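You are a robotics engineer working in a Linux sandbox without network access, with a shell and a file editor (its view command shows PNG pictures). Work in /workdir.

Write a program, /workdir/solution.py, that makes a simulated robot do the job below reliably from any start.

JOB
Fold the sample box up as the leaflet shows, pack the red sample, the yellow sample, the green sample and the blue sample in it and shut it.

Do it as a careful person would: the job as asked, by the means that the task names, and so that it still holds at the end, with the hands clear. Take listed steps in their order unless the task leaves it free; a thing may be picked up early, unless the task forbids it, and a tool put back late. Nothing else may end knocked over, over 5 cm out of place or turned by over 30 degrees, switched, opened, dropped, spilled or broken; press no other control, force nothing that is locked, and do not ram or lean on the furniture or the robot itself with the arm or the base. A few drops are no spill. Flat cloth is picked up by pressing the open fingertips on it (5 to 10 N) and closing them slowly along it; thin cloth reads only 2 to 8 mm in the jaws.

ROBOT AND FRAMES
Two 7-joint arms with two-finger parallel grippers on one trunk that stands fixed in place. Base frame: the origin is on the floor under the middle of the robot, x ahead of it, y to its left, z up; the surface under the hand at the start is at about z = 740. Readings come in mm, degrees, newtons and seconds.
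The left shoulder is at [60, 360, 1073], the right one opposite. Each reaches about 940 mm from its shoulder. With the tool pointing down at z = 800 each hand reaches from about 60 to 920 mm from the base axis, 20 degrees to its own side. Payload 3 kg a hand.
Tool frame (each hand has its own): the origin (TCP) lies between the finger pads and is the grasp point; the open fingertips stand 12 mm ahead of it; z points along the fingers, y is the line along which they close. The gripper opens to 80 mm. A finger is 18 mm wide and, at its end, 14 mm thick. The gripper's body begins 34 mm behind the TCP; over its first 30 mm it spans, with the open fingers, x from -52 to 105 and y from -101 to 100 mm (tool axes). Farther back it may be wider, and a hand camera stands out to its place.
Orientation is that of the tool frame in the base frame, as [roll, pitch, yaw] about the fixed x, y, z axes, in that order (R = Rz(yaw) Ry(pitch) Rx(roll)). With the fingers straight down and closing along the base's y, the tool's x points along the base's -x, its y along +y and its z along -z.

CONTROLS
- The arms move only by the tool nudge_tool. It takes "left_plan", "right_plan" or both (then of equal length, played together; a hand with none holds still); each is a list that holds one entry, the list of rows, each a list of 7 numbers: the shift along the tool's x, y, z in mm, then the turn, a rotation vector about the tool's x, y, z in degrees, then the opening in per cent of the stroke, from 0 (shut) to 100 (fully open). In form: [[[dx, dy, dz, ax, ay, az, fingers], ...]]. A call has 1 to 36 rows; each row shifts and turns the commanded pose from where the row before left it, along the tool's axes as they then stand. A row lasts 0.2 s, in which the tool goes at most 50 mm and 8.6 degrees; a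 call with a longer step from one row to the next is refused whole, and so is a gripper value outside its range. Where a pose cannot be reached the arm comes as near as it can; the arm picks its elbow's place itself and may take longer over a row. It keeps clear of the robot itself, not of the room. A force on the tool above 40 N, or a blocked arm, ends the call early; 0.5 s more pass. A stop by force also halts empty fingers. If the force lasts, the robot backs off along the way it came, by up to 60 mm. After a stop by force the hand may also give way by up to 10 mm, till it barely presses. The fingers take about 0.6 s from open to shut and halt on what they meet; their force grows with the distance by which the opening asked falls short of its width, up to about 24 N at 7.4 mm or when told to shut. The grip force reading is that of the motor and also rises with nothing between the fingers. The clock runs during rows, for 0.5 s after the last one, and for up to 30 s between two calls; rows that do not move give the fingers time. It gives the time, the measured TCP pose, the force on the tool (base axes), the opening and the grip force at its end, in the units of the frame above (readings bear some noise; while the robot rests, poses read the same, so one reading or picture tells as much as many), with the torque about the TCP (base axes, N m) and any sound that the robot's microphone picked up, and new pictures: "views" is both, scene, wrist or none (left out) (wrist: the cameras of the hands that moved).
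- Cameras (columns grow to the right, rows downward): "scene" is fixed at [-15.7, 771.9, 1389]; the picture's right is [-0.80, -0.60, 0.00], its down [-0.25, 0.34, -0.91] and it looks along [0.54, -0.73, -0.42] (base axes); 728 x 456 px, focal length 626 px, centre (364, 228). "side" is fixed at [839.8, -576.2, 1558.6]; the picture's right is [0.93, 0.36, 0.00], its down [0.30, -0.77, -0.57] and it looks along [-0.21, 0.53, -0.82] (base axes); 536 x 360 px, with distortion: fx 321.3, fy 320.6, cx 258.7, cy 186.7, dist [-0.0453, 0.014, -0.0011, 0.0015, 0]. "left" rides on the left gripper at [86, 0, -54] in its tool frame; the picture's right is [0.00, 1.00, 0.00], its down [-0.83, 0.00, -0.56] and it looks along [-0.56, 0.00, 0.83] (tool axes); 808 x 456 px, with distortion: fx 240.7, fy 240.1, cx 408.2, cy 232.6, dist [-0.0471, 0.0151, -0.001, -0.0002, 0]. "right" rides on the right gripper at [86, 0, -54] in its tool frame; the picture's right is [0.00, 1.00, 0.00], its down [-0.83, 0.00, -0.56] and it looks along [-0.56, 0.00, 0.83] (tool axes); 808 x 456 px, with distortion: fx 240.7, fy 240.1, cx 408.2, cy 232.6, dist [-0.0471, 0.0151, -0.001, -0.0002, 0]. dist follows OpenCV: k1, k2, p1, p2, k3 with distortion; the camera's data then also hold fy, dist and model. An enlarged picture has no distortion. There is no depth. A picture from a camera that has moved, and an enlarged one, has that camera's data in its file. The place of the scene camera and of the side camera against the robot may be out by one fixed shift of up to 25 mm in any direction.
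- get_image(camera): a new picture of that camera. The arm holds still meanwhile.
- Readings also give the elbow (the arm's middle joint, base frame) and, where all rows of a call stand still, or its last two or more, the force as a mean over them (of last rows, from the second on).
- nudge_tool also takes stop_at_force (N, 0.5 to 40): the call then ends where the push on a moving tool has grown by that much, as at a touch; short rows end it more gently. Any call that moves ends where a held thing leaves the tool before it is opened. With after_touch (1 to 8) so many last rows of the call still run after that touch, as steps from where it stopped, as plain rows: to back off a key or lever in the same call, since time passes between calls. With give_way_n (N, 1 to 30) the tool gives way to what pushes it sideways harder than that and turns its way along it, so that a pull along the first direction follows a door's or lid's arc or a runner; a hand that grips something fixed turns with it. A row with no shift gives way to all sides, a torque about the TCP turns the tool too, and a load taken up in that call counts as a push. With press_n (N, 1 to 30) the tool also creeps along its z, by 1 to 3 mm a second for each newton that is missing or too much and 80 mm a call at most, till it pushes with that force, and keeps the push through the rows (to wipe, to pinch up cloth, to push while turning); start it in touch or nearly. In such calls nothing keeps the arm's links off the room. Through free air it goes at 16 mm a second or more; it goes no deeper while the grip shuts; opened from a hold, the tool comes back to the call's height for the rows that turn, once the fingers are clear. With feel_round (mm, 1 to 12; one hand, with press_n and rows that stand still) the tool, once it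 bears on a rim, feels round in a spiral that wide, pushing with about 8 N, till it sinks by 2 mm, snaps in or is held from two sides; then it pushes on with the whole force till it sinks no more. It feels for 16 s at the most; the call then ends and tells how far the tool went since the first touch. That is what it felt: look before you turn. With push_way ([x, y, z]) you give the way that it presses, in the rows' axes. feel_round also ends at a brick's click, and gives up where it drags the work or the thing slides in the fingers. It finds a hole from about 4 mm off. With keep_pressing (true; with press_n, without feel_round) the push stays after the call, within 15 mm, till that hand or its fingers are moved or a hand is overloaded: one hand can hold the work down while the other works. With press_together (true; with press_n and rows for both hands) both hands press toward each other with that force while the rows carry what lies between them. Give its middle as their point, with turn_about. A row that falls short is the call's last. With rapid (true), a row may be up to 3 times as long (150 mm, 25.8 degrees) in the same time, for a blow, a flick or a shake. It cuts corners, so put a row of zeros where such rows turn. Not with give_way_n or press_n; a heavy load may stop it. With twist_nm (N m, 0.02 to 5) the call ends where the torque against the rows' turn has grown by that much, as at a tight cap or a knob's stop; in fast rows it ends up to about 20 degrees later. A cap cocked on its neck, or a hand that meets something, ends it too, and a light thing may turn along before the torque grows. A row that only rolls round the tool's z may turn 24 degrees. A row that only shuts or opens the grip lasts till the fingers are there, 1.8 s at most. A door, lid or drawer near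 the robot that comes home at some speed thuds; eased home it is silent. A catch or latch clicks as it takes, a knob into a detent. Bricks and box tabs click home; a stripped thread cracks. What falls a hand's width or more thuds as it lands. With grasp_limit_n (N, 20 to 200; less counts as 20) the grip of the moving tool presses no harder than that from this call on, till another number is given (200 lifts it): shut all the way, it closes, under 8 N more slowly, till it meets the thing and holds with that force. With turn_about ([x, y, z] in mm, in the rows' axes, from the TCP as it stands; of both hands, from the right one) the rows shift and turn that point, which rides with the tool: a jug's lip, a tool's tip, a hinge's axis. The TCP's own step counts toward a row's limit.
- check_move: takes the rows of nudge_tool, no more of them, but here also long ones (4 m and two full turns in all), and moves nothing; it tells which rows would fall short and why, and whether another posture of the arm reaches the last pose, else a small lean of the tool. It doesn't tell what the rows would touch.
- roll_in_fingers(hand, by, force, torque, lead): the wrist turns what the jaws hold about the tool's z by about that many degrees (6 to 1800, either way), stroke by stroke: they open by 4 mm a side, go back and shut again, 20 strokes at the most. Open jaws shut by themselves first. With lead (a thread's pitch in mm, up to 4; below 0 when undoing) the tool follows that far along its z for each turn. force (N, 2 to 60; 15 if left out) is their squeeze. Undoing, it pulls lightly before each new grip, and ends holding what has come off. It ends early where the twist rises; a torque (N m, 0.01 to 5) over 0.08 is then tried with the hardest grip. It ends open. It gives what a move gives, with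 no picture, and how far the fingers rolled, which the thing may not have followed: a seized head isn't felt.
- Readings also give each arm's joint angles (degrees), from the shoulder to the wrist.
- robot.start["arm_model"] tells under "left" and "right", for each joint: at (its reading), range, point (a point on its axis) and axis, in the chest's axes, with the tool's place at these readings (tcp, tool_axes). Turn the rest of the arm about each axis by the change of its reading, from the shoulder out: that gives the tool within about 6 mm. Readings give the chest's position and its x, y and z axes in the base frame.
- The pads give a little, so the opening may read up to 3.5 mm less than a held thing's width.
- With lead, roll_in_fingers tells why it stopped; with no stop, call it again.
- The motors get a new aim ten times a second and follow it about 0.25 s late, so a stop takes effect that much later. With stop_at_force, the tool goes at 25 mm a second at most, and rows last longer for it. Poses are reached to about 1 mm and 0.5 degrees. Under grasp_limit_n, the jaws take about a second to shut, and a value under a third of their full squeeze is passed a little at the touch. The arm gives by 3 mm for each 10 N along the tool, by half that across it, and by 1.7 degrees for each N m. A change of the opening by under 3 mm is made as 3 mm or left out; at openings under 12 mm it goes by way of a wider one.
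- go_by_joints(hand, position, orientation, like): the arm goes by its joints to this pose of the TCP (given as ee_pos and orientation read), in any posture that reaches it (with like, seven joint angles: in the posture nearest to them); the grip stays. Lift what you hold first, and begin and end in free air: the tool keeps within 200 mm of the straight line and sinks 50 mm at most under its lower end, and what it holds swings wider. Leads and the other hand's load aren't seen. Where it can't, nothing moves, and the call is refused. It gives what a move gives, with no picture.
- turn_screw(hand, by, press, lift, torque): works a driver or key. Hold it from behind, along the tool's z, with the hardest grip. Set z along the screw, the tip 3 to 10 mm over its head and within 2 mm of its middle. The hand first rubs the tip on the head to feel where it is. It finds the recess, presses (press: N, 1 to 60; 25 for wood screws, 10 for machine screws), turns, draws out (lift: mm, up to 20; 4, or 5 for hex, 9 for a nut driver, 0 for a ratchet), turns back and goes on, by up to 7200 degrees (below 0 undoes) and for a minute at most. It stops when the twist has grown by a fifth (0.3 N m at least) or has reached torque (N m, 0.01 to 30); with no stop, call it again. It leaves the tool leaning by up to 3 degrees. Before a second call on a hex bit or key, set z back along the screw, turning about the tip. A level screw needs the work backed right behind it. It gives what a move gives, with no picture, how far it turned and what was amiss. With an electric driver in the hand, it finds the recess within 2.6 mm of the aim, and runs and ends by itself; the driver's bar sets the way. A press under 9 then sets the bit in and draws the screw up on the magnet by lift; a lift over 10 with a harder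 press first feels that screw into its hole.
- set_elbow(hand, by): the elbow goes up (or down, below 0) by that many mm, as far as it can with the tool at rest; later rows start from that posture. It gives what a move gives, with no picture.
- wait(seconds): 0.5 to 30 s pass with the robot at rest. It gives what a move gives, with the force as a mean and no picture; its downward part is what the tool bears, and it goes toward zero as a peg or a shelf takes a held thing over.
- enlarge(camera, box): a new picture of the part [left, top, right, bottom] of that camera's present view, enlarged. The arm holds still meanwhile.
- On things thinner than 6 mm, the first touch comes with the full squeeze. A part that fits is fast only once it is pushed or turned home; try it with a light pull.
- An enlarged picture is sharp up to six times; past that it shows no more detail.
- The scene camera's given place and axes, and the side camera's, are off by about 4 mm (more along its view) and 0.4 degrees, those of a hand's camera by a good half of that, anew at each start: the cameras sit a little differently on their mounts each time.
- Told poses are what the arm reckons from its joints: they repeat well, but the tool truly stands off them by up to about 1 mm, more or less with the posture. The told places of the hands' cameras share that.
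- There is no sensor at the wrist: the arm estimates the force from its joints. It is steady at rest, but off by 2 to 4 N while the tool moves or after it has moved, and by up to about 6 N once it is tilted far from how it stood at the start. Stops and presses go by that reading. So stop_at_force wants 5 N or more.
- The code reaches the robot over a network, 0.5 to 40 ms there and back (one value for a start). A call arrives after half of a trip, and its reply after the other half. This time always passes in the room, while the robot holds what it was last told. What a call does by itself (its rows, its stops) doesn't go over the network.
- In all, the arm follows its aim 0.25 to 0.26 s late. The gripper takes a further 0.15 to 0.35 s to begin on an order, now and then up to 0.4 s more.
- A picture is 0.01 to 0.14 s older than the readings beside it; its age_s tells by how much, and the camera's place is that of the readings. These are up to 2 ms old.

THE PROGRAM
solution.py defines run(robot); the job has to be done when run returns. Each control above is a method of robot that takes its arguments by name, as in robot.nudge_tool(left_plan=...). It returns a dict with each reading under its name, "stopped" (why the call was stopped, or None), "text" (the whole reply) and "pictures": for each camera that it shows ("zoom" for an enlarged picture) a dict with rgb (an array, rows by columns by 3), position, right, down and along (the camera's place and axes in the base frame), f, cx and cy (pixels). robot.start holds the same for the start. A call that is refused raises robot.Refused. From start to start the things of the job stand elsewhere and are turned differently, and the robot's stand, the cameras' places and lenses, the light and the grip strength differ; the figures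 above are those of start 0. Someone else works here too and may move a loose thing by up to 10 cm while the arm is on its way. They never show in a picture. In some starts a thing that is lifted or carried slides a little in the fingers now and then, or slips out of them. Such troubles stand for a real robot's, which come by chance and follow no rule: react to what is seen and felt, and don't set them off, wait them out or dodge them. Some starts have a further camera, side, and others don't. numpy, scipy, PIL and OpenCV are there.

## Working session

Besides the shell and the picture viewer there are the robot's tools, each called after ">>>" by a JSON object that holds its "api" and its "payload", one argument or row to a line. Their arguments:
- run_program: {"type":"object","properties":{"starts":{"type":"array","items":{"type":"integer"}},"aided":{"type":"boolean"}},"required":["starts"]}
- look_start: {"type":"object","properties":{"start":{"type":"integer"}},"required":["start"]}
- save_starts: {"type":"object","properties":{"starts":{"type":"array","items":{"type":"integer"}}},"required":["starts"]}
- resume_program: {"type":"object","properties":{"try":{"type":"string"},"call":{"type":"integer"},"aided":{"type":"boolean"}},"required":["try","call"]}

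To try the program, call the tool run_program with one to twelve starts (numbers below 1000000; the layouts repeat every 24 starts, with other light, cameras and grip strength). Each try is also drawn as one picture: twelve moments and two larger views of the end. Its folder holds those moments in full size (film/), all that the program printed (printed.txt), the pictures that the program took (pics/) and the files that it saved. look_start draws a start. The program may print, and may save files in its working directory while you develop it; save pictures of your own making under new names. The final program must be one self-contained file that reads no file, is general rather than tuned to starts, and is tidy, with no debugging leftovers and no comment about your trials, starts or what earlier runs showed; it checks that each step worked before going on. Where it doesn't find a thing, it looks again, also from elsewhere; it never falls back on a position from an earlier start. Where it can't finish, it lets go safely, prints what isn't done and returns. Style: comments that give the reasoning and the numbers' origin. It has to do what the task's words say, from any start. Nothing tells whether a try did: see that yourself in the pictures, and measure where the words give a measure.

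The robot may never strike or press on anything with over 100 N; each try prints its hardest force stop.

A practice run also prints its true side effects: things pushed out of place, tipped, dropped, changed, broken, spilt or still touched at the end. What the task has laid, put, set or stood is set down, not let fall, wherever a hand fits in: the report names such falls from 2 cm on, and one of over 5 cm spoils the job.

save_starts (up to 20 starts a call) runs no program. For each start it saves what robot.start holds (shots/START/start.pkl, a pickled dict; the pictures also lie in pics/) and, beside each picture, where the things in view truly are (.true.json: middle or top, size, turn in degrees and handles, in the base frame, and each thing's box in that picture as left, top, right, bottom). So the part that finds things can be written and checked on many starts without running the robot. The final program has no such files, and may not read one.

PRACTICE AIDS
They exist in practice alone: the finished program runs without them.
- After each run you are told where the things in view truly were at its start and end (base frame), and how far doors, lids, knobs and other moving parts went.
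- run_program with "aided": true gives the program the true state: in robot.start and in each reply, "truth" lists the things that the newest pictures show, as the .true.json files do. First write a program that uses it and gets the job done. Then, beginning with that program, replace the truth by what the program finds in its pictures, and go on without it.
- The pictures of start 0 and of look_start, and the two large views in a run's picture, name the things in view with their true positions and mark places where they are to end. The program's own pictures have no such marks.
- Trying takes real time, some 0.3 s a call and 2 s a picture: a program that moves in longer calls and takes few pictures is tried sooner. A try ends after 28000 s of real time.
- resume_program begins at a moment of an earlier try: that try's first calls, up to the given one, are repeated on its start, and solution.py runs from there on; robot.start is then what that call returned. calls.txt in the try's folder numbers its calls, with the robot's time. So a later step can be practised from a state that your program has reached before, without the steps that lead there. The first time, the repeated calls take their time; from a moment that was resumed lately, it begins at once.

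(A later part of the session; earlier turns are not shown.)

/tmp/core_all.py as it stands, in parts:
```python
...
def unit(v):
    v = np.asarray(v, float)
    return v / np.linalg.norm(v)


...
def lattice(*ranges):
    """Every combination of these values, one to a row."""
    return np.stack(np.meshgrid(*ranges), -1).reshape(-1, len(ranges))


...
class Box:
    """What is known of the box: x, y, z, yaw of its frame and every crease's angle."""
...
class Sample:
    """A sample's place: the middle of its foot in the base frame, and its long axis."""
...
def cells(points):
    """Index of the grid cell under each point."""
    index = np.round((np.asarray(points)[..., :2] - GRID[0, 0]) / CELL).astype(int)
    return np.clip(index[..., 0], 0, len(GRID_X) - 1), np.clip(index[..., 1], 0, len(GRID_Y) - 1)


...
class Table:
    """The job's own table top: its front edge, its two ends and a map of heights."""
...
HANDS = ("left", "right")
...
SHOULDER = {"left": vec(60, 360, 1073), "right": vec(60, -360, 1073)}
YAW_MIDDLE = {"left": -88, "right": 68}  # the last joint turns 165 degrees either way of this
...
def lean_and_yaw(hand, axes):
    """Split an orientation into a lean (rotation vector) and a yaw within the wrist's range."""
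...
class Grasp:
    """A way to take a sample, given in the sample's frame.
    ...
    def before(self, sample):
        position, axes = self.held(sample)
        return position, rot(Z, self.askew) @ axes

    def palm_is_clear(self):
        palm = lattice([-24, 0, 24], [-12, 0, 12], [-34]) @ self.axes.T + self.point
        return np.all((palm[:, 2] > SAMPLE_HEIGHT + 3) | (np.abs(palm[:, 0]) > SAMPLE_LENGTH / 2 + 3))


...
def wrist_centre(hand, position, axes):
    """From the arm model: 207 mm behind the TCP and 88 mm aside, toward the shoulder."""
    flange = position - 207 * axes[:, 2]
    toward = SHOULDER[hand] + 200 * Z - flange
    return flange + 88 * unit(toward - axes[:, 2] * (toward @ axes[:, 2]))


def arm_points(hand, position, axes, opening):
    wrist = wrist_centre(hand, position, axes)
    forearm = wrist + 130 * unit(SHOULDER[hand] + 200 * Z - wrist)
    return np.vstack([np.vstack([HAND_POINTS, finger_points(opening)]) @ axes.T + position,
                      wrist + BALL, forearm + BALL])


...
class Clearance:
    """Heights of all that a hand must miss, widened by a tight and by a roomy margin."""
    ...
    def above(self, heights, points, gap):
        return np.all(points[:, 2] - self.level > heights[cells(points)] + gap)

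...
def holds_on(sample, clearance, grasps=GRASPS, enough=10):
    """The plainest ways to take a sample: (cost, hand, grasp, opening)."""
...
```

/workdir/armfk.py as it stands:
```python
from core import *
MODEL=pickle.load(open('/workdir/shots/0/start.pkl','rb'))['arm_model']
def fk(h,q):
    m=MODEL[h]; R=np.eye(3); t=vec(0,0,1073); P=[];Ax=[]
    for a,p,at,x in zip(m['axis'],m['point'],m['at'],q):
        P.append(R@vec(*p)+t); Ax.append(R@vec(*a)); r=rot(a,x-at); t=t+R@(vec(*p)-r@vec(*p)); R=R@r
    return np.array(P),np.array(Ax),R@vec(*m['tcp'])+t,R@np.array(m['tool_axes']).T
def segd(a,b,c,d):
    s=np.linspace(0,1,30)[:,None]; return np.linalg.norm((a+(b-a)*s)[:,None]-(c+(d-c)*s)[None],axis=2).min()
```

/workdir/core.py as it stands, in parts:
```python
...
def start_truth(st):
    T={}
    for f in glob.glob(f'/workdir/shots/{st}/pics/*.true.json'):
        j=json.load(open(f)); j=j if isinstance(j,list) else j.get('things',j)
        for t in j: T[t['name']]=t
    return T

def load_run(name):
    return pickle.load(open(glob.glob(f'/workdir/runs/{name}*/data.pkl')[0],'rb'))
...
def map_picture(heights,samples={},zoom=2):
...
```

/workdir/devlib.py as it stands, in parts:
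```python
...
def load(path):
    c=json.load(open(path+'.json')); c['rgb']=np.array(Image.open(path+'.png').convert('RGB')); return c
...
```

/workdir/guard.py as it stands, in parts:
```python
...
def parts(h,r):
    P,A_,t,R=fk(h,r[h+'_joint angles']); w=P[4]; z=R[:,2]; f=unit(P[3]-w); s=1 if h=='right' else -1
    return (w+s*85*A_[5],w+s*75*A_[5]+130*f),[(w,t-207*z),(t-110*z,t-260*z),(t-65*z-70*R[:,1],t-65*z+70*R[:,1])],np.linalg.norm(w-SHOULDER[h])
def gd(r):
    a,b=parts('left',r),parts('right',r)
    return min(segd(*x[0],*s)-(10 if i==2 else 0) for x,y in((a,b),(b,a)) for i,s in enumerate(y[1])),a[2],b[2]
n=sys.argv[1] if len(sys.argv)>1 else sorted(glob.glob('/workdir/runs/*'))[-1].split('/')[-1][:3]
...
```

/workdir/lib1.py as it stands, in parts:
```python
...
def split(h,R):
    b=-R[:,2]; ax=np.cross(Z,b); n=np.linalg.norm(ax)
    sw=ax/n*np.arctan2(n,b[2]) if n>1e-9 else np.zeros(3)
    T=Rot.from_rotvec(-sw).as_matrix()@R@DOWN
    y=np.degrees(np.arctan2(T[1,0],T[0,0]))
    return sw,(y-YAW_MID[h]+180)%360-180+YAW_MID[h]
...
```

View /tmp/a.png

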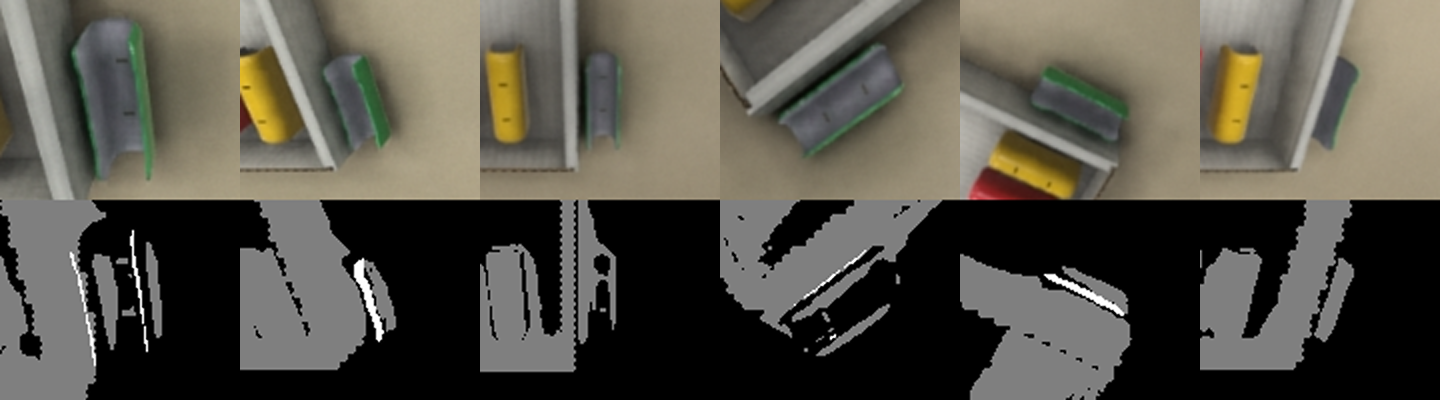

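```bash
cd /workdir
sed -n 120,200p dev.py; cat src/30*; cat > /tmp/far.py <<'E'
import sys; sys.path.insert(0,'/workdir')
from core import *
import zlib
def state(run,n):
    D=load_run(run); d=pickle.loads(zlib.decompress(D['points'][n][1]))
    t=Table.__new__(Table); t.__dict__.update(d['table'])
    return D,t,Box(d['box']),{a:Sample(*b) for a,b in d['samples'].items()}
if __name__=='__main__':
    ims=[]
    for run,n,name in (('073_start4',595,'blue'),('073_start16',534,'yellow')):
        D,t,box,S=state(run,n); T=D['T'][name+' sample']
        print(run,S[name].foot,S[name].yaw,T['centre'],T['yaw'],t.edge,t.left_end,{k:(v['centre'],v.get('size')) for k,v in D['T'].items() if 'leaf' in k})
        ims.append(map_picture(t.heights,S,3)[:560,:760])
    cv2.imwrite('/tmp/a.png',np.hstack(ims))
E
python3 /tmp/far.py
```

```text
        d=s.foot[:2]-T['centre'][:2]; a=wrap(s.yaw-T['yaw'],180)
        if VERBOSE or np.linalg.norm(d)>5 or abs(a)>6: print(f"#{Dev.n} see {name} d({d[0]:.1f},{d[1]:.1f},{a:.0f}) tilt{T.get('tilt')} {time.time()-t:.0f}s")
    elif VERBOSE: print(f'#{Dev.n} see {name}',s.foot,round(s.yaw))
    return ok
Job.see=_s
_carry=carry
def carry(job,name,plan):
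    h,g,o,t=plan; s=job.samples[name]
    print(f"   {h} cost{g.cost:.0f}{' E' if g.size>50 else ''} askew{g.askew} open{o} ({s.foot[0]:.0f},{s.foot[1]:.0f})->({t.foot[0]:.0f},{t.foot[1]:.0f},{t.yaw:.0f})")
    r=_carry(job,name,plan); T=Dev.T.get(name+' sample')
    if T: print('   off',np.array(T['centre'])-t.foot,round(wrap(T['yaw']-t.yaw,180)),'tilt',T.get('tilt'),true_line(['BW']))
    return r
_mh=Table.map_heights
def _m(s,samples):
    _mh(s,samples); Dev.extra['table']=dict(views=[pack_view(v) for v in s.views],box=Dev.rig.box.state,heights=s.heights,samples={k:(v.foot,v.yaw) for k,v in Dev.job.samples.items()})
    print(f'   edge{s.edge:.0f} ends {s.right_end:.0f} {s.left_end:.0f}')
Table.map_heights=_m
# ---------------------------------------------------------------------------
# Hand cameras
# ---------------------------------------------------------------------------

def hand_solids(position, axes, width):
    """Blocks a little larger than a gripper and its wrist, to tell what it hides."""
    parts = [block(-35, 35, -105, 105, -110, -32), block(-58, 120, -25, 25, -110, -42),
             block(-60, 60, -60, 60, -300, -100)]
    for s in (-1, 1):
        parts.append(block(-12, 12, s * (width / 2 - 2), s * (width / 2 + 17), -10, 15))
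        parts.append(block(-13, 13, s * (width / 2 - 2), s * (width / 2 + 30), -36, -4))
    return [(part, axes, position, "hand") for part in parts]


class View:
    """One picture of a hand camera, with the hands as they stood."""

    def __init__(self, picture, mount, own_hand, other_hand):
        self.rgb = picture["rgb"]
        self.height, self.width = self.rgb.shape[:2]
        self.told_eye = vec(*picture["position"])
        told = np.stack([picture[k] for k in ("right", "down", "along")], 1)
        self.told_axes = Rotation.from_matrix(told).as_matrix()
        self.focal = vec(picture["f"], picture.get("fy") or picture["f"])
        self.centre = vec(picture["cx"], picture["cy"])
        self.dist = np.zeros(5) if picture.get("dist") is None else vec(*picture["dist"])
        # Shared by all views of this hand: the camera's shift and turn on its mount,
        # then the arm's own offset in x and y.
        self.mount = mount
        # The block round the own camera is left out: the eye is inside it.
        own = hand_solids(*own_hand)
        self.hands = [own[0]] + own[3:] + hand_solids(*other_hand)
        # The palest tenth of any picture is card or paper, which gives the white. Card is
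        # both bright and colourless; the table is nearly as bright but tinted, so every
        # bit of tint is counted against the brightness.
        smooth = cv2.GaussianBlur(self.rgb.astype(np.float32), (0, 0), 0.7)
        least = smooth.min(2)
        self.colour = smooth / np.median(smooth[least >= np.percentile(least, 90)], 0)
        self.pale = np.maximum(2.5 * self.colour.min(2) - 1.5 * self.colour.max(2), 0)

    def pose(self):
        turn = Rotation.from_rotvec(self.mount[3:6], degrees=True).as_matrix()
        eye = self.told_eye + self.told_axes @ self.mount[:3] + vec(*self.mount[6:], 0)
        return eye, self.told_axes @ turn

    def project(self, points):
        """Pixels of base-frame points; far off the picture if behind the camera."""
        eye, axes = self.pose()
        local = (np.asarray(points, float) - eye) @ axes
        depth = np.maximum(local[..., 2], 1e-3)
        x, y = np.clip(local[..., 0] / depth, -4, 4), np.clip(local[..., 1] / depth, -4, 4)
        k1, k2, p1, p2, k3 = self.dist
        r2 = x * x + y * y
        radial = 1 + r2 * (k1 + r2 * (k2 + r2 * k3))
        return self.centre + self.focal * np.stack(
            [x * radial + 2 * p1 * x * y + p2 * (r2 + 2 * x * x),
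             y * radial + p1 * (r2 + 2 * y * y) + 2 * p2 * x * y], -1)

    def rays(self, pixels):
        matrix = np.array([[self.focal[0], 0, self.centre[0]],
                           [0, self.focal[1], self.centre[1]], [0, 0, 1]])
        flat = cv2.undistortPoints(np.reshape(pixels, (-1, 1, 2)).astype(float), matrix, self.dist)
        return np.c_[flat.reshape(-1, 2), np.ones(len(flat))] @ self.pose()[1].T

    def shows(self, pixels, margin=4):
        return np.all((pixels > margin) & (pixels < vec(self.width, self.height) - 1 - margin), -1)

    def first_hit(self, rays, solids):
        """For each ray: the solid that it meets (-1: none), if at a cut edge, and how far."""
        eye = self.pose()[0]
        nearest = np.full(len(rays), np.inf)
        which, cut = np.full(len(rays), -1), np.zeros(len(rays), bool)
        for index, (solid, axes, origin, _) in enumerate(solids):
            reach, face = solid.hit((eye - origin) @ axes, rays @ axes)
            closer = reach < nearest
            nearest[closer], which[closer], cut[closer] = reach[closer], index, solid.cut[face[closer]]
        return which, cut, nearest

    def sees(self, points, solids=()):
        """Which points are in the picture and not behind a hand or these solids."""
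        points = np.asarray(points, float)
        reach = self.first_hit(points - self.pose()[0], self.hands + list(solids))[2]
        return self.shows(self.project(points)) & (reach > 0.98)


def lookup(image, pixels):
    pixels = np.asarray(pixels, np.float32)
    grid = pixels.reshape(len(pixels), -1, 2)
    values = cv2.remap(image, grid[..., 0], grid[..., 1], cv2.INTER_LINEAR,
                       borderMode=cv2.BORDER_REPLICATE)
    return values.reshape(pixels.shape[:-1] + image.shape[2:])
073_start4 [946.78 190.72 740.9 ] 40 [922.0, 167.0, 755.0] -140.0 548.0 232.0 {'leaflet': ([990.0, -125.0, 873.0], [420.0, 193.0, 265.0])}
073_start16 [896.35  55.47 740.  ] 105.3 [894.0, 58.0, 755.0] -73.0 504.0 132.0 {'leaflet': ([952.0, -232.0, 873.0], [420.0, 193.0, 265.0])}
```

View /tmp/a.png

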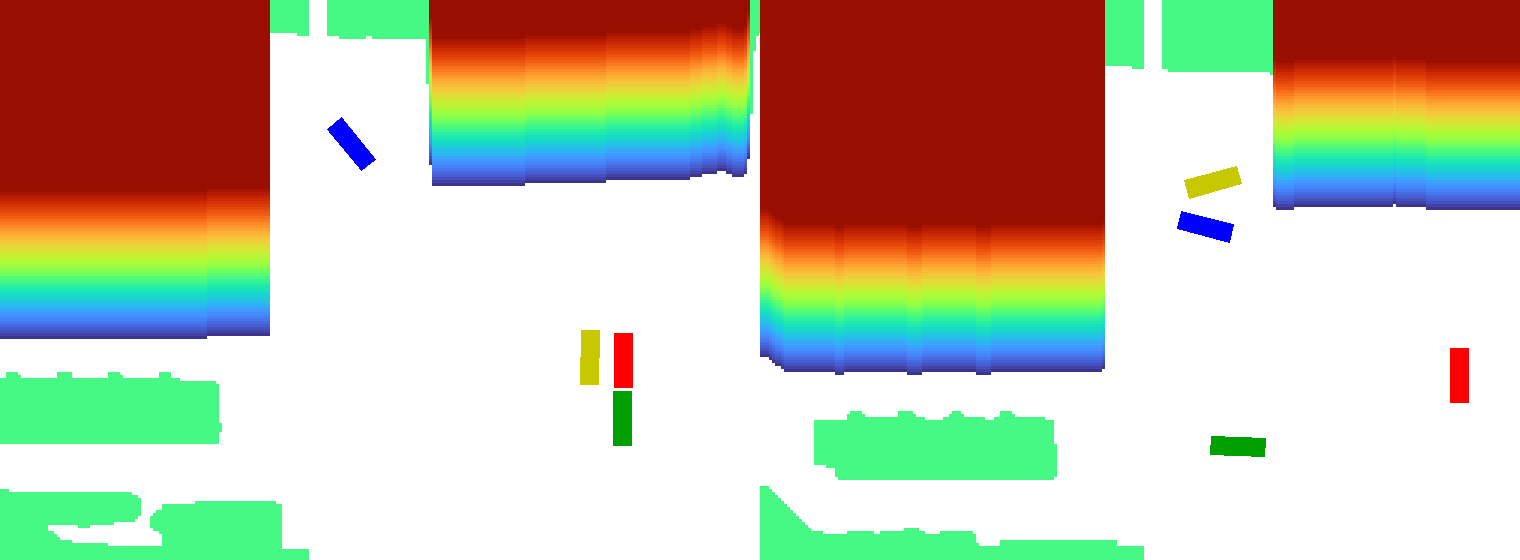

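```bash
cd /workdir; grep -v '^$' runs/073_start16/printed.txt | tail -14 | cut -c1-160;  grep -v '^$' runs/073_start4/printed.txt | tail -12 | cut -c1-160; cat > /tmp/far2.py <<'E'
from far import *
import time
for run,n,name in (('073_start4',595,'blue'),('073_start16',534,'yellow')):
    D,t,box,S=state(run,n); T=D['T'][name+' sample']
    s=Sample((*T['centre'][:2],740),T['yaw'])
    for without in ([name],list(S)):
        c=Clearance(t,box,[v for k,v in S.items() if k not in without])
        w=holds_on(s,c)
        print(run,without,[(round(a,1),h,int(g.askew),int(g.size),o,np.round(g.before(s)[1][:,2],2)) for a,h,g,o in w[:5]])
    print({k:(v.foot.round(),round(v.yaw)) for k,v in S.items()})
E
cd /tmp; python3 far2.py; cd /workdir; python3 - <<'E'
from core import *
for st in range(24):
    try: T=start_truth(st)
    except Exception as e: print(st,e); continue
    print(st,[(k[0],int(v['centre'][0]),int(v['centre'][1]),int(v['yaw'])) for k,v in T.items() if k.endswith(' sample') and v['centre'][0]>800])
E
```

```text
  #553 TXT ['hardest press of base, trunk or arm so far: 35 N']
  #555 TXT ['hardest press of base, trunk or arm so far: 35 N']
  #556 TXT ['hardest press of base, trunk or arm so far: 35 N']
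  #557 TXT ['hardest press of base, trunk or arm so far: 35 N']
  #559 TXT ['hardest press of base, trunk or arm so far: 35 N']
  #560 TXT ['hardest press of base, trunk or arm so far: 35 N']
  #561 TXT ['hardest press of base, trunk or arm so far: 35 N']
  #563 TXT ['hardest press of base, trunk or arm so far: 35 N']
  #564 TXT ['hardest press of base, trunk or arm so far: 35 N']
  #565 TXT ['hardest press of base, trunk or arm so far: 35 N']
Stopped at: packing the yellow sample. Not done: packing the samples, shutting the lid.
  #567 TXT ['hardest press of base, trunk or arm so far: 35 N']
  #568 TXT ['hardest press of base, trunk or arm so far: 35 N']
END 568 NFE90 FFE90 FW89 WT84 IW95 |595,-249,0 y0 t0 real=1314
>> #538 pack['red'] t=1112 real=1281
   right cost0 askew0 open50 (602,107)->(658,-172,181)
   off [ 0.7  0.3 14.1] 0 tilt 0 BW45 |618,-149,0 y0 t0
>> #557 pack['yellow'] t=1155 real=1322
   left cost0 askew0 open50 (761,137)->(658,-128,181)
   off [ 2.2  3.3 14.1] -1 tilt 0 BW45 |618,-148,0 y0 t0
>> #576 pack['green'] t=1191 real=1360
   left cost0 askew0 open50 (629,212)->(578,-173,181)
   off [ 1.7  2.2 14.1] 0 tilt 0 BW45 |618,-148,0 y0 t0
>> #595 pack['blue'] t=1222 real=1392
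Stopped at: packing the blue sample. Not done: packing the samples, shutting the lid.
END 629 WT85 FL74 NW93 |618,-148,0 y0 t0 real=1419
073_start4 ['blue'] []
073_start4 ['red', 'yellow', 'green', 'blue'] []
{'red': (array([ 659., -173.,  744.]), 0), 'yellow': (array([ 663., -127.,  744.]), -1), 'green': (array([ 582., -171.,  744.]), 0), 'blue': (array([947., 191., 741.]), 40)}
073_start16 ['yellow'] []
073_start16 ['red', 'yellow', 'green', 'blue'] []
{'red': (array([ 639., -274.,  743.]), 0), 'yellow': (array([896.,  55., 740.]), 105), 'green': (array([544.,  22., 740.]), 88), 'blue': (array([837.,  65., 740.]), 76)}
0 [('y', 805, 85, 39)]
1 []
2 [('b', 848, -84, 35)]
3 []
4 [('b', 922, 167, -140)]
5 [('r', 829, -5, -24), ('b', 842, 92, -96)]
6 []
7 [('g', 805, 23, -130)]
8 [('b', 871, 40, 45)]
9 [('b', 820, 129, 91)]
10 []
11 [('g', 916, 159, 11)]
12 [('y', 895, -137, -149)]
13 [('g', 836, -105, 109)]
14 []
15 [('b', 812, 24, -9)]
16 [('y', 894, 58, -73), ('b', 835, 68, 79)]
17 [('b', 834, 86, 89)]
18 [('y', 831, 70, 68)]
19 [('g', 831, 22, -108)]
20 [('y', 817, -70, 14)]
21 [('b', 807, 133, -180)]
22 []
23 []
```

```bash
cd /tmp; cat > far3.py <<'E'
from far import *
import time
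for run,n,name in (('073_start4',595,'blue'),('073_start16',534,'yellow')):
    D,t,box,S=state(run,n); T=D['T'][name+' sample']
    s=Sample((*T['centre'][:2],740),T['yaw'])
    c=Clearance(t,box,[v for k,v in S.items() if k!=name]); out=[]
    W=np.vstack([lattice([0],[0,1],range(-50,51,5),[-20,-10,0,10,20],[-24,0,24],range(-60,61,10)),lattice([1],[0,1],range(-50,51,5),[-20,-10,0,10,20],[0],[0])])
    for w in W:
        g=Grasp(*w)
        for h in HANDS:
            p,a=g.before(s); st=np.linalg.norm(wrist_centre(h,p,a)-SHOULDER[h])
            if st>712: continue
            bearing = np.degrees(np.arctan2(*(p - SHOULDER[h])[1::-1])); lj=lean_and_yaw(h,a)[1]-YAW_MIDDLE[h]-bearing+(-22 if h=='left' else 22)
            pts=arm_points(h,p,a,60 if not w[0] else 80)
            if c.above(c.tight,pts,2): out.append((round(g.cost,1),h,[int(x) for x in w],round(st),round(lj),bool(g.palm_is_clear())))
    print(run,len(out)); 
    for o in sorted(out)[:8]: print('  ',o)
    print('  best ok:'); 
    for o in [o for o in sorted(out) if o[3]<702 and abs(o[4])<145 and o[5]][:6]: print('  ',o)
E
python3 far3.py; ls /workdir/runs/073_start16/film | head -3; ls /workdir/runs/073_start16/pics | tail -8
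```

```text
073_start4 15
   (np.float64(8.7), 'left', [0, 0, 35, 0, 24, -40], 707, -100, True)
   (np.float64(9.2), 'left', [0, 0, 30, 0, 24, -50], 712, -110, True)
   (np.float64(9.2), 'left', [0, 0, 40, 0, 24, -40], 703, -100, True)
   (np.float64(9.2), 'left', [0, 0, 50, 0, 24, -30], 703, -90, True)
   (np.float64(9.2), 'left', [0, 1, -30, 0, 24, -50], 712, 70, True)
   (np.float64(9.7), 'left', [0, 0, 35, 0, 24, -50], 706, -110, True)
   (np.float64(9.7), 'left', [0, 0, 45, 0, 24, -40], 701, -100, True)
   (np.float64(10.2), 'left', [0, 0, 40, 0, 24, -50], 701, -110, True)
  best ok:
   (np.float64(9.7), 'left', [0, 0, 45, 0, 24, -40], 701, -100, True)
   (np.float64(10.2), 'left', [0, 0, 40, 0, 24, -50], 701, -110, True)
   (np.float64(10.2), 'left', [0, 0, 50, 0, 24, -40], 701, -100, True)
   (np.float64(10.7), 'left', [0, 0, 45, 0, 24, -50], 699, -110, True)
   (np.float64(11.2), 'left', [0, 0, 40, 0, 24, -60], 701, -120, True)
   (np.float64(11.2), 'left', [0, 0, 50, 0, 24, -50], 700, -110, True)
073_start16 0
  best ok:
00_0s.png
01_41s.png
02_81s.png
612_right.json
612_right.png
616_right.json
616_right.png
620_right.json
620_right.png
624_right.json
624_right.png
```

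```bash
cd /workdir; python3 - <<'E'
import cv2,glob,numpy as np
a=cv2.imread('runs/073_start16/pics/616_right.png'); b=cv2.imread(sorted(glob.glob('runs/073_start16/film/*'))[0]); print(b.shape, sorted(glob.glob('runs/073_start16/film/*'))[-3:])
s=cv2.imread(glob.glob('shots/16/pics/*scene.png')[0])
im=np.hstack([a,s]); cv2.imwrite('/tmp/a.png',im)
E
```

```text
(400, 640, 3) ['runs/073_start16/film/09_832s.png', 'runs/073_start16/film/10_982s.png', 'runs/073_start16/film/11_1130s.png']
```

View /tmp/a.png

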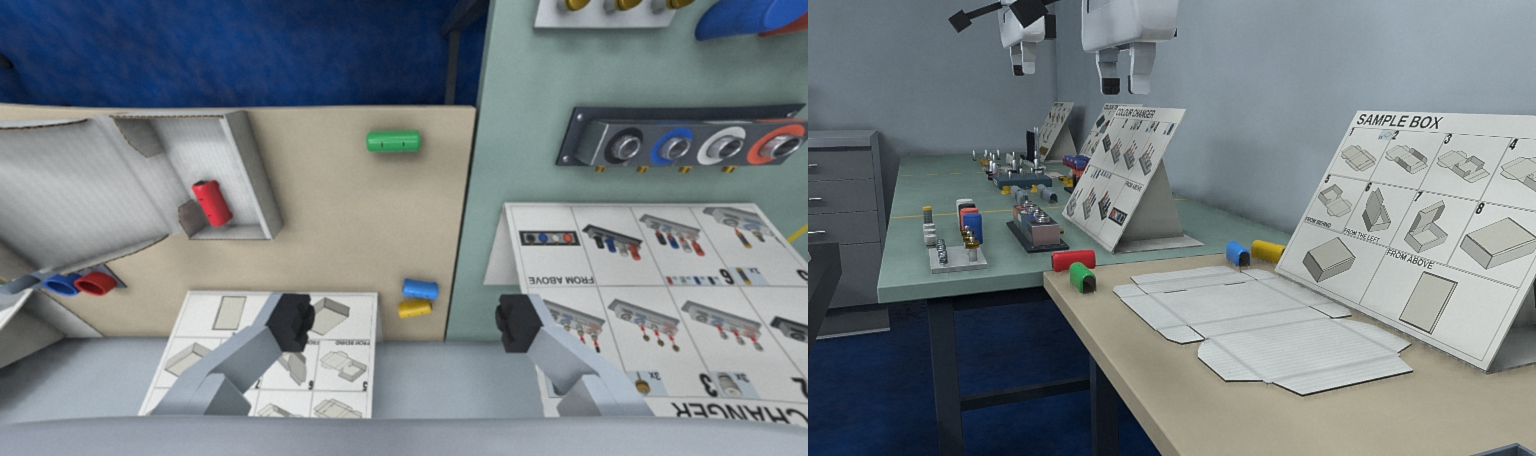

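```bash
cd /tmp; cat > far3.py <<'E'
from far import *
import time
for run,n,name in (('073_start4',595,'blue'),('073_start16',534,'yellow')):
    D,t,box,S=state(run,n); T=D['T'][name+' sample']
    s=Sample((*T['centre'][:2],740),T['yaw'])
    c=Clearance(t,box,[]); out=[]
    W=np.vstack([lattice([0],[0,1],range(-50,51,5),range(-25,26,5),[-27,27],range(-60,61,10)),lattice([1],[0,1],range(-50,51,5),[-20,-10,0,10,20],[0],[0])])
    for w in W:
        g=Grasp(*w)
        for h in HANDS:
            p,a=g.before(s); st=np.linalg.norm(wrist_centre(h,p,a)-SHOULDER[h])
            if st>714: continue
            bearing = np.degrees(np.arctan2(*(p - SHOULDER[h])[1::-1])); lj=lean_and_yaw(h,a)[1]-YAW_MIDDLE[h]-bearing+(-22 if h=='left' else 22)
            pts=arm_points(h,p,a,50 if not w[0] else 80)
            gap=(pts[:,2]-740-c.tight[cells(pts)]); 
            out.append((int((gap<2).sum()),round(st),float(round(g.cost,1)),h,[int(x) for x in w],round(lj),bool(g.palm_is_clear()),pts[gap<2][:2].round().tolist()))
    print(run,len(out)); 
    for o in sorted(out)[:14]: print('  ',o)
    print(t.heights[cells(np.array([[800,y] for y in range(140,300,4)]))].round())
E
python3 far3.py
```

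```text
073_start4 596
   (0, 697, 10.8, 'left', [0, 0, 45, 0, 27, -50], -110, True, [])
   (0, 697, 11.8, 'left', [0, 0, 45, 5, 27, -50], -112, True, [])
   (0, 697, 12.8, 'left', [0, 0, 45, -5, 27, -60], -118, True, [])
   (0, 697, 13.4, 'left', [0, 0, 50, -5, 27, -60], -118, True, [])
   (0, 698, 10.8, 'left', [0, 0, 45, 5, 27, -40], -102, True, [])
   (0, 698, 11.4, 'left', [0, 0, 50, 0, 27, -50], -110, True, [])
   (0, 698, 11.8, 'left', [0, 0, 45, 0, 27, -60], -120, True, [])
   (0, 698, 12.4, 'left', [0, 0, 50, 0, 27, -60], -120, True, [])
   (0, 698, 12.4, 'left', [0, 0, 50, 5, 27, -50], -112, True, [])
   (0, 699, 9.8, 'left', [0, 0, 45, 0, 27, -40], -100, True, [])
   (0, 699, 11.4, 'left', [0, 0, 40, 5, 27, -50], -112, True, [])
   (0, 699, 11.4, 'left', [0, 0, 50, 5, 27, -40], -102, True, [])
   (0, 699, 11.8, 'left', [0, 0, 45, -5, 27, -50], -108, True, [])
   (0, 699, 12.4, 'left', [0, 0, 40, -5, 27, -60], -118, True, [])
[0. 0. 0. 0. 0. 0. 0. 0. 0. 0. 0. 0. 0. 0. 0. 0. 0. 0. 0. 0. 0. 0. 0. 0. 0. 0. 0. 0. 0. 0. 0. 0. 0. 0. 0. 0. 0. 0. 0. 0.]
073_start16 464
   (2, 703, 10.4, 'left', [0, 1, 40, -5, -27, 40], -127, True, [[884.0, 201.0, 788.0], [861.0, 212.0, 819.0]])
   (2, 707, 9.8, 'left', [0, 1, 35, -5, -27, 40], -127, True, [[886.0, 199.0, 794.0], [865.0, 209.0, 826.0]])
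   (2, 709, 11.8, 'left', [0, 1, 35, -5, -27, 60], -107, True, [[847.0, 192.0, 794.0], [824.0, 194.0, 826.0]])
   (2, 713, 9.4, 'left', [0, 0, -30, 5, -27, 40], 53, True, [[889.0, 197.0, 799.0], [870.0, 205.0, 834.0]])
   (2, 713, 9.4, 'left', [0, 1, 30, -5, -27, 40], -127, True, [[889.0, 197.0, 799.0], [870.0, 205.0, 834.0]])
   (2, 714, 10.4, 'left', [0, 0, -30, 5, -27, 50], 63, True, [[869.0, 196.0, 799.0], [849.0, 201.0, 834.0]])
   (2, 714, 10.4, 'left', [0, 1, 30, -5, -27, 50], -117, True, [[869.0, 196.0, 799.0], [849.0, 201.0, 834.0]])
   (3, 707, 9.8, 'left', [0, 0, -35, 5, -27, 40], 53, True, [[886.0, 199.0, 794.0], [865.0, 209.0, 826.0]])
   (3, 707, 10.8, 'left', [0, 1, 35, -5, -27, 50], -117, True, [[883.0, 190.0, 781.0], [866.0, 197.0, 794.0]])
   (3, 707, 13.4, 'left', [0, 1, 40, -10, -27, 60], -105, True, [[884.0, 60.0, 742.0], [884.0, 54.0, 741.0]])
   (3, 707, 14.8, 'left', [0, 1, 45, -15, -27, 60], -102, True, [[888.0, 61.0, 741.0], [887.0, 55.0, 740.0]])
   (3, 708, 9.8, 'left', [0, 0, -35, 0, -27, 50], 61, True, [[889.0, 191.0, 774.0], [873.0, 200.0, 787.0]])
   (3, 708, 9.8, 'left', [0, 1, 35, 0, -27, 50], -119, True, [[889.0, 191.0, 774.0], [873.0, 200.0, 787.0]])
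   (3, 708, 10.8, 'left', [0, 0, -35, 0, -27, 60], 71, True, [[870.0, 190.0, 774.0], [853.0, 196.0, 787.0]])
[  0.   0.   0.   0.   0.   0.   0.   0.   0.   0.   0.   0.   0.   0.   0. 228. 233. 233. 233. 233. 233. 233. 233. 233. 233. 233. 233. 233. 233. 233. 233. 233. 233. 233. 233. 233. 233. 233. 233.
 233.]
```

```bash
cd /workdir; cat calls.py; python3 calls.py 074_start6 40 44 r;  python3 calls.py 074_start11 100 104 r; python3 calls.py 073_start11 98 101; grep -E 'look2|limit' runs/074_start6/printed.txt | head -5 | cut -c1-100;  grep -E 'look2|limit' runs/074_start11/printed.txt | head -7| cut -c1-100; grep -h 'edge' runs/073_start{6,11,2}/printed.txt; sed -n '41,44p' runs/074_start6/calls.txt | cut -c1-200
```

```text
import sys; from core import *
D=load_run(sys.argv[1]); a,b=int(sys.argv[2]),int(sys.argv[3]); hs=[h for h in HANDS if len(sys.argv)<5 or h[0] in sys.argv[4]]
for n,name,r,_ in D['extra']['calls']:
    if a<=n<=b:
        L=[l for l in D['looks'] if l['n']<=n and l['fit']][-1]; box=Box(L['fit']); f=lambda v:','.join(f'{x:.0f}' for x in v)
        print(n,name[:5],*[f"{h[0]}({f(box.from_base(r[h+'_ee_pos']))}) F({f(vec(*r[h+'_ft_force'])@box.axes)}) w{r[h+'_width']:.0f}" for h in hs],(r['stopped'] or '')[:60])
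40 nudge r(-37,-26,17) F(3,-1,7) w79 
41 nudge r(-0,-16,16) F(-5,-2,12) w80 
42 nudge r(-37,-24,16) F(4,1,9) w79 
43 nudge r(-14,-31,17) F(-1,1,-1) w80 stopped in row 6 (right hand): the force on the tool passed 
44 nudge r(-14,-30,149) F(-0,1,-1) w80 
100 nudge r(0,-14,17) F(-1,-1,1) w80 
101 nudge r(1,-15,16) F(-3,-3,8) w80 
102 nudge r(1,-15,16) F(-4,-2,9) w80 
103 nudge r(7,-13,17) F(0,0,1) w80 stopped in row 2 (right hand): the force on the tool passed 
104 nudge r(6,-13,150) F(1,0,-1) w80 
98 nudge l(-0,141,15) F(-3,5,9) w80 r(-1,-140,15) F(-3,-3,12) w80 
99 nudge l(-0,141,15) F(-1,4,10) w80 r(-1,-140,15) F(-3,-2,12) w80 
100 nudge l(-0,139,15) F(1,3,4) w80 r(-1,-137,15) F(-2,-4,5) w80 stopped in row 2 (right hand): the force on the tool passed 
101 nudge l(-1,138,149) F(1,2,-1) w80 r(-2,-137,149) F(-1,-0,0) w80 
  #43 TXT ['stopped in row 6 (right hand): the force on the tool passed its limit at 40 N (the readi
#51 look2 ok 653/653 0s d(-1.6,1.8,0.5) 
#73 look2 ok 662/663 0s d(-1.6,1.8,0.2) 
#95 look2 ok 693/693 0s d(-1.1,1.7,0.2) 
#117 look2 ok 679/679 0s d(-1.2,2.0,0.1) 
#52 look2 ok 693/693 0s d(0.7,0.7,-0.3) 
#74 look2 ok 690/691 0s d(0.7,0.8,-0.7) 
#96 look2 ok 664/665 0s d(1.1,0.6,-0.0) 
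  #103 TXT ['stopped in row 2 (right hand): the force on the tool passed its limit at 40 N (the read
#111 look2 ok 689/689 0s d(1.2,0.4,-0.1) 
#133 look2 ok 688/690 0s d(1.0,0.9,-0.1) 
#155 look2 ok 693/693 0s d(1.6,-0.0,-0.7) 
   edge504 ends -676 36
   edge552 ends -484 232
   edge504 ends -680 32
41 68.1 s nudge_tool
42 69.8 s nudge_tool
43 71.4 s nudge_tool
44 73.7 s nudge_tool
```

```bash
cd /workdir; python3 guard.py 073 | cut -c1-900; python3 - <<'E'
import sys; sys.argv=['','none']
exec(open('guard.py').read())
for run,ns in (('073_start16',(86,87,88,134,135,136)),('073_start13',range(100,175))):
    D=load_run(run)
    for n,name,r,oa in D['extra']['calls']:
        if n in ns and gd(r)[0]<118:
            a,b=parts('left',r),parts('right',r)
            print(run[-2:],n,[round(segd(*x[0],*s)-(10 if i==2 else 0)) for x,y in((a,b),(b,a)) for i,s in enumerate(y[1])],np.round(r['left_ee_pos']),np.round(r['right_ee_pos']),np.round(r['left_joint angles'][:5]),np.round(r['right_joint angles'][:5]),round(np.linalg.norm(r['right_ft_force'])),oa)
E
grep -n 'hardest' runs/073_start13/printed.txt | awk '{print $2,$(NF-1)}' | uniq -f1;  grep -n 'hardest' runs/073_start16/printed.txt | awk '{print $2,$(NF-1)}' | uniq -f1
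```

```text
073_start11 turn_ear[-1, 1] guard106 F30; lift_inner_wall F30
073_start13 raise_side[1] guard106; raise_side[-1] Lfar709; raise_side[-1] Lfar719; raise_side[-1] Lfar719; raise_side[-1] Lfar719
073_start16 raise_side[1] guard112; raise_side[-1] Rnear300; turn_ear[1, 1] guard120; lift_inner_wall F30; raise_front guard114; roll_inner_wall guard113 Lfar703; bend_in_air[('wing', -1)] Lfar710; bend_in_air['flap'] Lfar702; crease_on_table['flap'] Lfar703; crease_on_table[('wing', 1)] Lfar704; crease_on_table[('wing', -1)] Lfar706
073_start2 raise_side[1] guard116; raise_side[-1] Rnear298; turn_ear[-1, -1] F30; turn_ear[-1, 1] guard123; raise_front guard122; raise_front guard122; roll_inner_wall guard123; pack['yellow'] Lfar704
073_start4 turn_ear[-1, 1] guard106
073_start6 drag_blank guard116; raise_side[1] guard114; raise_side[-1] Rnear299; turn_ear[-1, 1] guard120
13 132 [248, 309, 256, 120, 111, 197] [ 595. -187.  756.] [ 707. -292.  783.] [ 23.  68.  33.  69. -33.] [  1.  42.   3. 103.  27.] 6 False
13 133 [240, 304, 254, 112, 107, 187] [ 595. -187.  756.] [ 698. -292.  775.] [ 23.  68.  33.  69. -33.] [  0.  42.   4. 105.  27.] 18 False
13 134 [239, 303, 254, 110, 106, 185] [ 595. -187.  756.] [ 696. -292.  772.] [ 23.  68.  33.  69. -33.] [  0.  42.   4. 105.  28.] 14 False
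#160 is
#161 35
#183 tool
#184 35
#136 35
```

```bash
cd /workdir; grep -v '^$' runs/073_start13/printed.txt | grep -v 'hardest press' | sed -n '8,45p' | cut -c1-230; python3 calls.py 073_start13 152 161;  python3 calls.py 073_start16 130 137; ls runs/073_start13
```

```text
   off [ 1.   0.  14.7] 0 tilt 0  |633,-239,1 y-9 t0
>> #84 turn_blank t=142 real=127
#108 look2 ok 696/696 0s d(-1.6,1.1,0.0) 
>> #116 raise_side[1] t=201 real=183
#144 look2 ok 703/710 3s d(-0.8,0.9,0.6) FS87/88 FFE-20/-18 FBE-18/-18
>> #144 raise_side[-1] t=263 real=263
raising a side: stopped in row 27 (left hand): the force on the tool passed its limit at 46 N (the readings are from after the stop) (forearm on the other arm); the commanded pose is now the measured one
#168 look2 ok 611/613 7s d(-1.6,1.0,-0.3) NS51/51 NFE-0/0 NBE-0/0
   right cost0 askew0 open50 (769,-49)->(768,-49,120)
   off [ 0.   1.  14.7] 0 tilt 0  |664,-237,1 y1 t0
>> #187 raise_side[-1] t=354 real=359
raising a side: the left hand cannot reach its place
#199 look2 ok 655/659 0s d(-1.7,1.0,-0.3) NS51/51 NFE0/0 NBE-0/0
>> #199 raise_side[-1] t=377 real=376
raising a side: the left hand cannot reach its place
  #208 unwind left [ 59.   3. -29.] -> [ 7.  3. 23.] 
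#212 look2 ok 657/659 0s d(-1.7,0.9,-0.3) NS51/51 NFE-0/0 NBE0/0
>> #212 raise_side[-1] t=403 real=395
raising a side: the left hand cannot reach its place
  #224 unwind right [-33.  22.  42.] -> [-10.  17.  17.] 
#225 look2 ok 655/659 0s d(-1.3,1.0,-0.3) NS50/51 NFE-0/0 NBE-0/0
Stopped at: raising a side. Not done: folding the tray, folding the lid, packing the samples, shutting the lid.
END 227 NS51 FS88 FBE-18 |664,-237,1 y1 t0 real=415
153 nudge l(24,53,15) F(-5,3,25) w80 r(-156,-49,55) F(-0,0,1) w0 
154 nudge l(24,53,15) F(-4,3,24) w80 r(-156,-50,12) F(0,2,1) w0 
155 nudge l(26,53,15) F(2,1,21) w80 r(-143,-52,10) F(-9,-3,-0) w0 
156 nudge l(27,54,15) F(5,0,21) w79 r(-108,-50,52) F(-4,-0,4) w0 
157 nudge l(27,54,15) F(5,1,20) w79 r(-161,-50,79) F(1,-0,1) w0 
158 nudge l(27,54,15) F(4,1,22) w79 r(-161,-49,54) F(-0,-1,2) w0 
159 nudge l(27,54,15) F(4,1,22) w79 r(-163,-51,28) F(-0,1,2) w0 
160 nudge l(29,56,16) F(1,-0,2) w80 r(-87,-50,46) F(0,0,2) w0 stopped in row 27 (left hand): the force on the tool passed 
161 nudge l(28,55,148) F(2,-2,-0) w80 r(-88,-49,179) F(0,1,-2) w0 
130 nudge l(23,55,16) F(-1,6,23) w80 r(-145,-52,10) F(-10,-3,-0) w0 
131 nudge l(23,55,16) F(1,5,22) w80 r(-107,-50,52) F(-5,2,3) w0 
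132 nudge l(23,55,16) F(1,6,23) w80 r(-161,-50,79) F(1,1,0) w0 
133 nudge l(23,55,16) F(1,6,23) w80 r(-161,-49,54) F(0,0,0) w0 
134 nudge l(23,55,16) F(1,6,23) w80 r(-163,-51,29) F(-0,2,1) w0 
135 nudge l(23,55,16) F(1,5,22) w80 r(-84,-51,45) F(-2,1,4) w0 
136 nudge l(23,55,16) F(-1,11,23) w80 r(-71,-51,32) F(-5,1,21) w0 
137 wait l(23,55,16) F(-2,0,27) w80 r(-70,-51,30) F(-1,6,12) w0 
calls.txt
data.pkl
film
film.png
pics
printed.txt
solution.py
```

```bash
cd /workdir; cat > /tmp/g2.py <<'E'
import sys; sys.argv=['','none']; sys.path.insert(0,'/workdir')
exec(open('/workdir/guard.py').read())
rows=[]
for d in sorted(glob.glob('/workdir/runs/07[23]*/data.pkl')):
    D=pickle.load(open(d,'rb')); P=sorted(D['points'])
    for n,name,r,oa in D['extra'].get('calls',[]):
        a,b=parts('left',r),parts('right',r); bb=segd(*a[0],*b[0])
        if bb<160 or oa: rows.append((round(bb),d.split('/')[-2],n,D['points'][max([p for p in P if p<n],default=P[0])][0],round(gd(r)[0]),oa,(r['stopped'] or '')[-110:-45]))
seen=set()
for r in sorted(rows):
    if (r[1],r[3]) not in seen or r[5]: print(r); seen.add((r[1],r[3]))
E
python3 /tmp/g2.py; python3 - <<'E'
from armfk import *
for h in HANDS: print(h,np.round(MODEL[h]['axis'],2).tolist(),np.round(MODEL[h]['range']).tolist())
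E
```

```text
(97, '072_start11', 314, 'raise_front', 142, False, '')
(98, '073_start13', 155, 'raise_side[-1]', 179, False, '')
(98, '073_start6', 161, 'raise_side[-1]', 171, False, '')
(99, '073_start13', 160, 'raise_side[-1]', 170, True, ' (the readings are from after the stop) (forearm on the other arm')
(99, '073_start2', 161, 'raise_side[-1]', 167, False, '')
(100, '073_start16', 136, 'raise_side[-1]', 161, False, '')
(103, '072_start11', 433, 'roll_inner_wall', 178, False, '')
(103, '072_start16', 118, 'raise_side[-1]', 170, False, '')
(129, '073_start4', 237, 'turn_ear[-1, 1]', 132, False, '')
(132, '073_start16', 274, 'raise_front', 115, False, '')
(137, '072_start16', 255, 'raise_front', 119, False, '')
(137, '073_start4', 301, 'raise_front', 128, False, '')
(140, '073_start16', 303, 'roll_inner_wall', 148, False, '')
(141, '072_start11', 157, 'raise_side[-1]', 190, False, '')
(141, '072_start4', 137, 'raise_side[-1]', 187, False, '')
(142, '073_start11', 184, 'raise_side[-1]', 192, False, '')
(142, '073_start11', 258, 'turn_ear[-1, 1]', 136, False, '')
(142, '073_start4', 211, 'turn_ear[1, -1]', 162, False, '')
(143, '073_start4', 330, 'roll_inner_wall', 169, False, '')
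(144, '072_start16', 284, 'roll_inner_wall', 153, False, '')
(144, '073_start4', 161, 'raise_side[-1]', 189, False, '')
(144, '073_start6', 298, 'raise_front', 127, False, '')
(145, '073_start11', 342, 'raise_front', 134, False, '')
(147, '072_start11', 264, 'lift_inner_wall', 159, False, '')
(148, '073_start2', 298, 'raise_front', 123, False, '')
(148, '073_start4', 261, 'turn_ear[1, 1]', 147, False, '')
(148, '073_start6', 326, 'roll_inner_wall', 168, False, '')
(149, '073_start11', 372, 'roll_inner_wall', 175, False, '')
(150, '073_start16', 210, 'turn_ear[-1, 1]', 160, False, '')
(153, '073_start6', 234, 'turn_ear[-1, 1]', 154, False, '')
(154, '073_start2', 348, 'roll_inner_wall', 164, False, '')
(155, '073_start2', 234, 'turn_ear[-1, 1]', 156, False, '')
(155, '073_start6', 643, 'shut_lid', 161, False, '')
(156, '073_start11', 232, 'turn_ear[1, -1]', 171, False, '')
(157, '073_start16', 481, "crease_on_table[('wing', -1)]", 165, False, '')
(175, '072_start6', 78, 'slide_blank', 61, True, '')
(178, '072_start6', 77, 'slide_blank', 57, True, '')
(194, '072_start13', 49, 'slide_blank', 75, True, '')
left [[0.0, 0.0, -1.0], [0.22, 0.98, 0.0], [0.02, -0.0, -1.0], [0.3, 0.96, 0.0], [-0.83, 0.26, 0.5], [0.29, 0.96, 0.0], [-0.0, 0.0, 1.0]] [[-164.0, 164.0], [-99.0, 99.0], [-164.0, 164.0], [6.0, 174.0], [-164.0, 164.0], [-33.0, 179.0], [-209.0, 119.0]]
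right [[0.0, 0.0, 1.0], [-0.09, 1.0, 0.0], [0.11, 0.01, 0.99], [-0.17, 0.98, 0.01], [0.76, 0.14, -0.64], [-0.18, 0.98, 0.0], [0.0, 0.0, -1.0]] [[-164.0, 164.0], [-99.0, 99.0], [-164.0, 164.0], [6.0, 174.0], [-164.0, 164.0], [-33.0, 179.0], [-209.0, 119.0]]
```

```bash
cd /workdir; python3 - <<'E'
import re
s=open('guard.py').read()
s=s.replace("return min(segd(*x[0],*s)-(10 if i==2 else 0) for x,y in((a,b),(b,a)) for i,s in enumerate(y[1])),a[2],b[2]","return min([segd(*a[0],*b[0])+8]+[segd(*x[0],*s)-(10 if i==2 else 0) for x,y in((a,b),(b,a)) for i,s in enumerate(y[1])]),a[2],b[2]")
open('guard.py','w').write(s)
E
cat >> armfk.py <<'E'
def swivel(h,q):
    P=fk(h,q)[0]; s,e,w=P[1],P[3],P[4]; n=unit(w-s); up=unit(Z-n*n[2]); out=np.cross(up,n)*(1 if h=='left' else -1)
    return np.degrees(np.arctan2((e-s)@out,(e-s)@up))
def ik(h,q,p,R,sw=None):
    q=np.array(q,float)
    for _ in range(60):
        P,A,t,Q=fk(h,q); e=np.r_[p-t,200*Rotation.from_matrix(R@Q.T).as_rotvec()]
        J=np.vstack([np.cross(A,t-P).T,200*A.T])
        if sw is not None:
            s0=swivel(h,q); J=np.vstack([J,[200*(swivel(h,q+d*.01)-s0)/.01 for d in np.eye(7)]]); e=np.r_[e,200*np.radians(sw-s0)]
        if np.linalg.norm(e)<.3: break
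        d=J.T@np.linalg.solve(J@J.T+25*np.eye(len(e)),e); q+=np.degrees(d*min(1,.15/np.abs(d).max()))
    return q
E
python3 - <<'E'
from armfk import *
for run in ('073_start2','073_start4','073_start6','073_start11','073_start16'):
    D=load_run(run); P=sorted(D['points']); C=D['extra']['calls']; out=[]
    for a,b in zip(P,P[1:]+[9999]):
        t=D['points'][a][0]
        if not t.startswith(('raise_s','raise_f','roll','turn_ear[-1, 1')): continue
        c=[r for n,_,r,_ in C if a<n<=b and r['left_ee_pos'][2]<830 and r['right_ee_pos'][2]<830]
        out.append(t[:9]+t[-3:]+' '+' '.join(f"{h[0]}{swivel(h,c[0][h+'_joint angles']):.0f}..{swivel(h,c[-1][h+'_joint angles']):.0f}" for h in HANDS))
    print(run,' | '.join(out))
E
```

```text
073_start2 raise_sid[1] l21..21 r13..14 | raise_sid-1] l24..24 r5..4 | turn_ear[ 1] l29..30 r5..7 | raise_froont l21..24 r11..11 | raise_froont l21..24 r11..11 | roll_inneall l21..24 r9..9
073_start4 raise_sid[1] l27..27 r21..19 | raise_sid[1] l29..30 r23..22 | raise_sid-1] l34..34 r9..8 | turn_ear[ 1] l20..20 r3..3 | raise_froont l15..17 r8..8 | roll_inneall l15..18 r5..6
073_start6 raise_sid[1] l27..27 r16..16 | raise_sid-1] l31..31 r6..4 | turn_ear[ 1] l37..37 r5..6 | raise_froont l25..28 r11..11 | roll_inneall l25..28 r8..8
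073_start11 raise_sid[1] l34..34 r20..20 | raise_sid-1] l38..38 r9..8 | turn_ear[ 1] l20..20 r9..12 | raise_froont l14..15 r16..16 | roll_inneall l13..15 r14..14
073_start16 raise_sid[1] l26..26 r12..12 | raise_sid[1] l28..29 r12..12 | raise_sid-1] l31..31 r4..3 | turn_ear[ 1] l36..36 r4..5 | raise_froont l25..27 r8..8 | roll_inneall l25..28 r6..6
```

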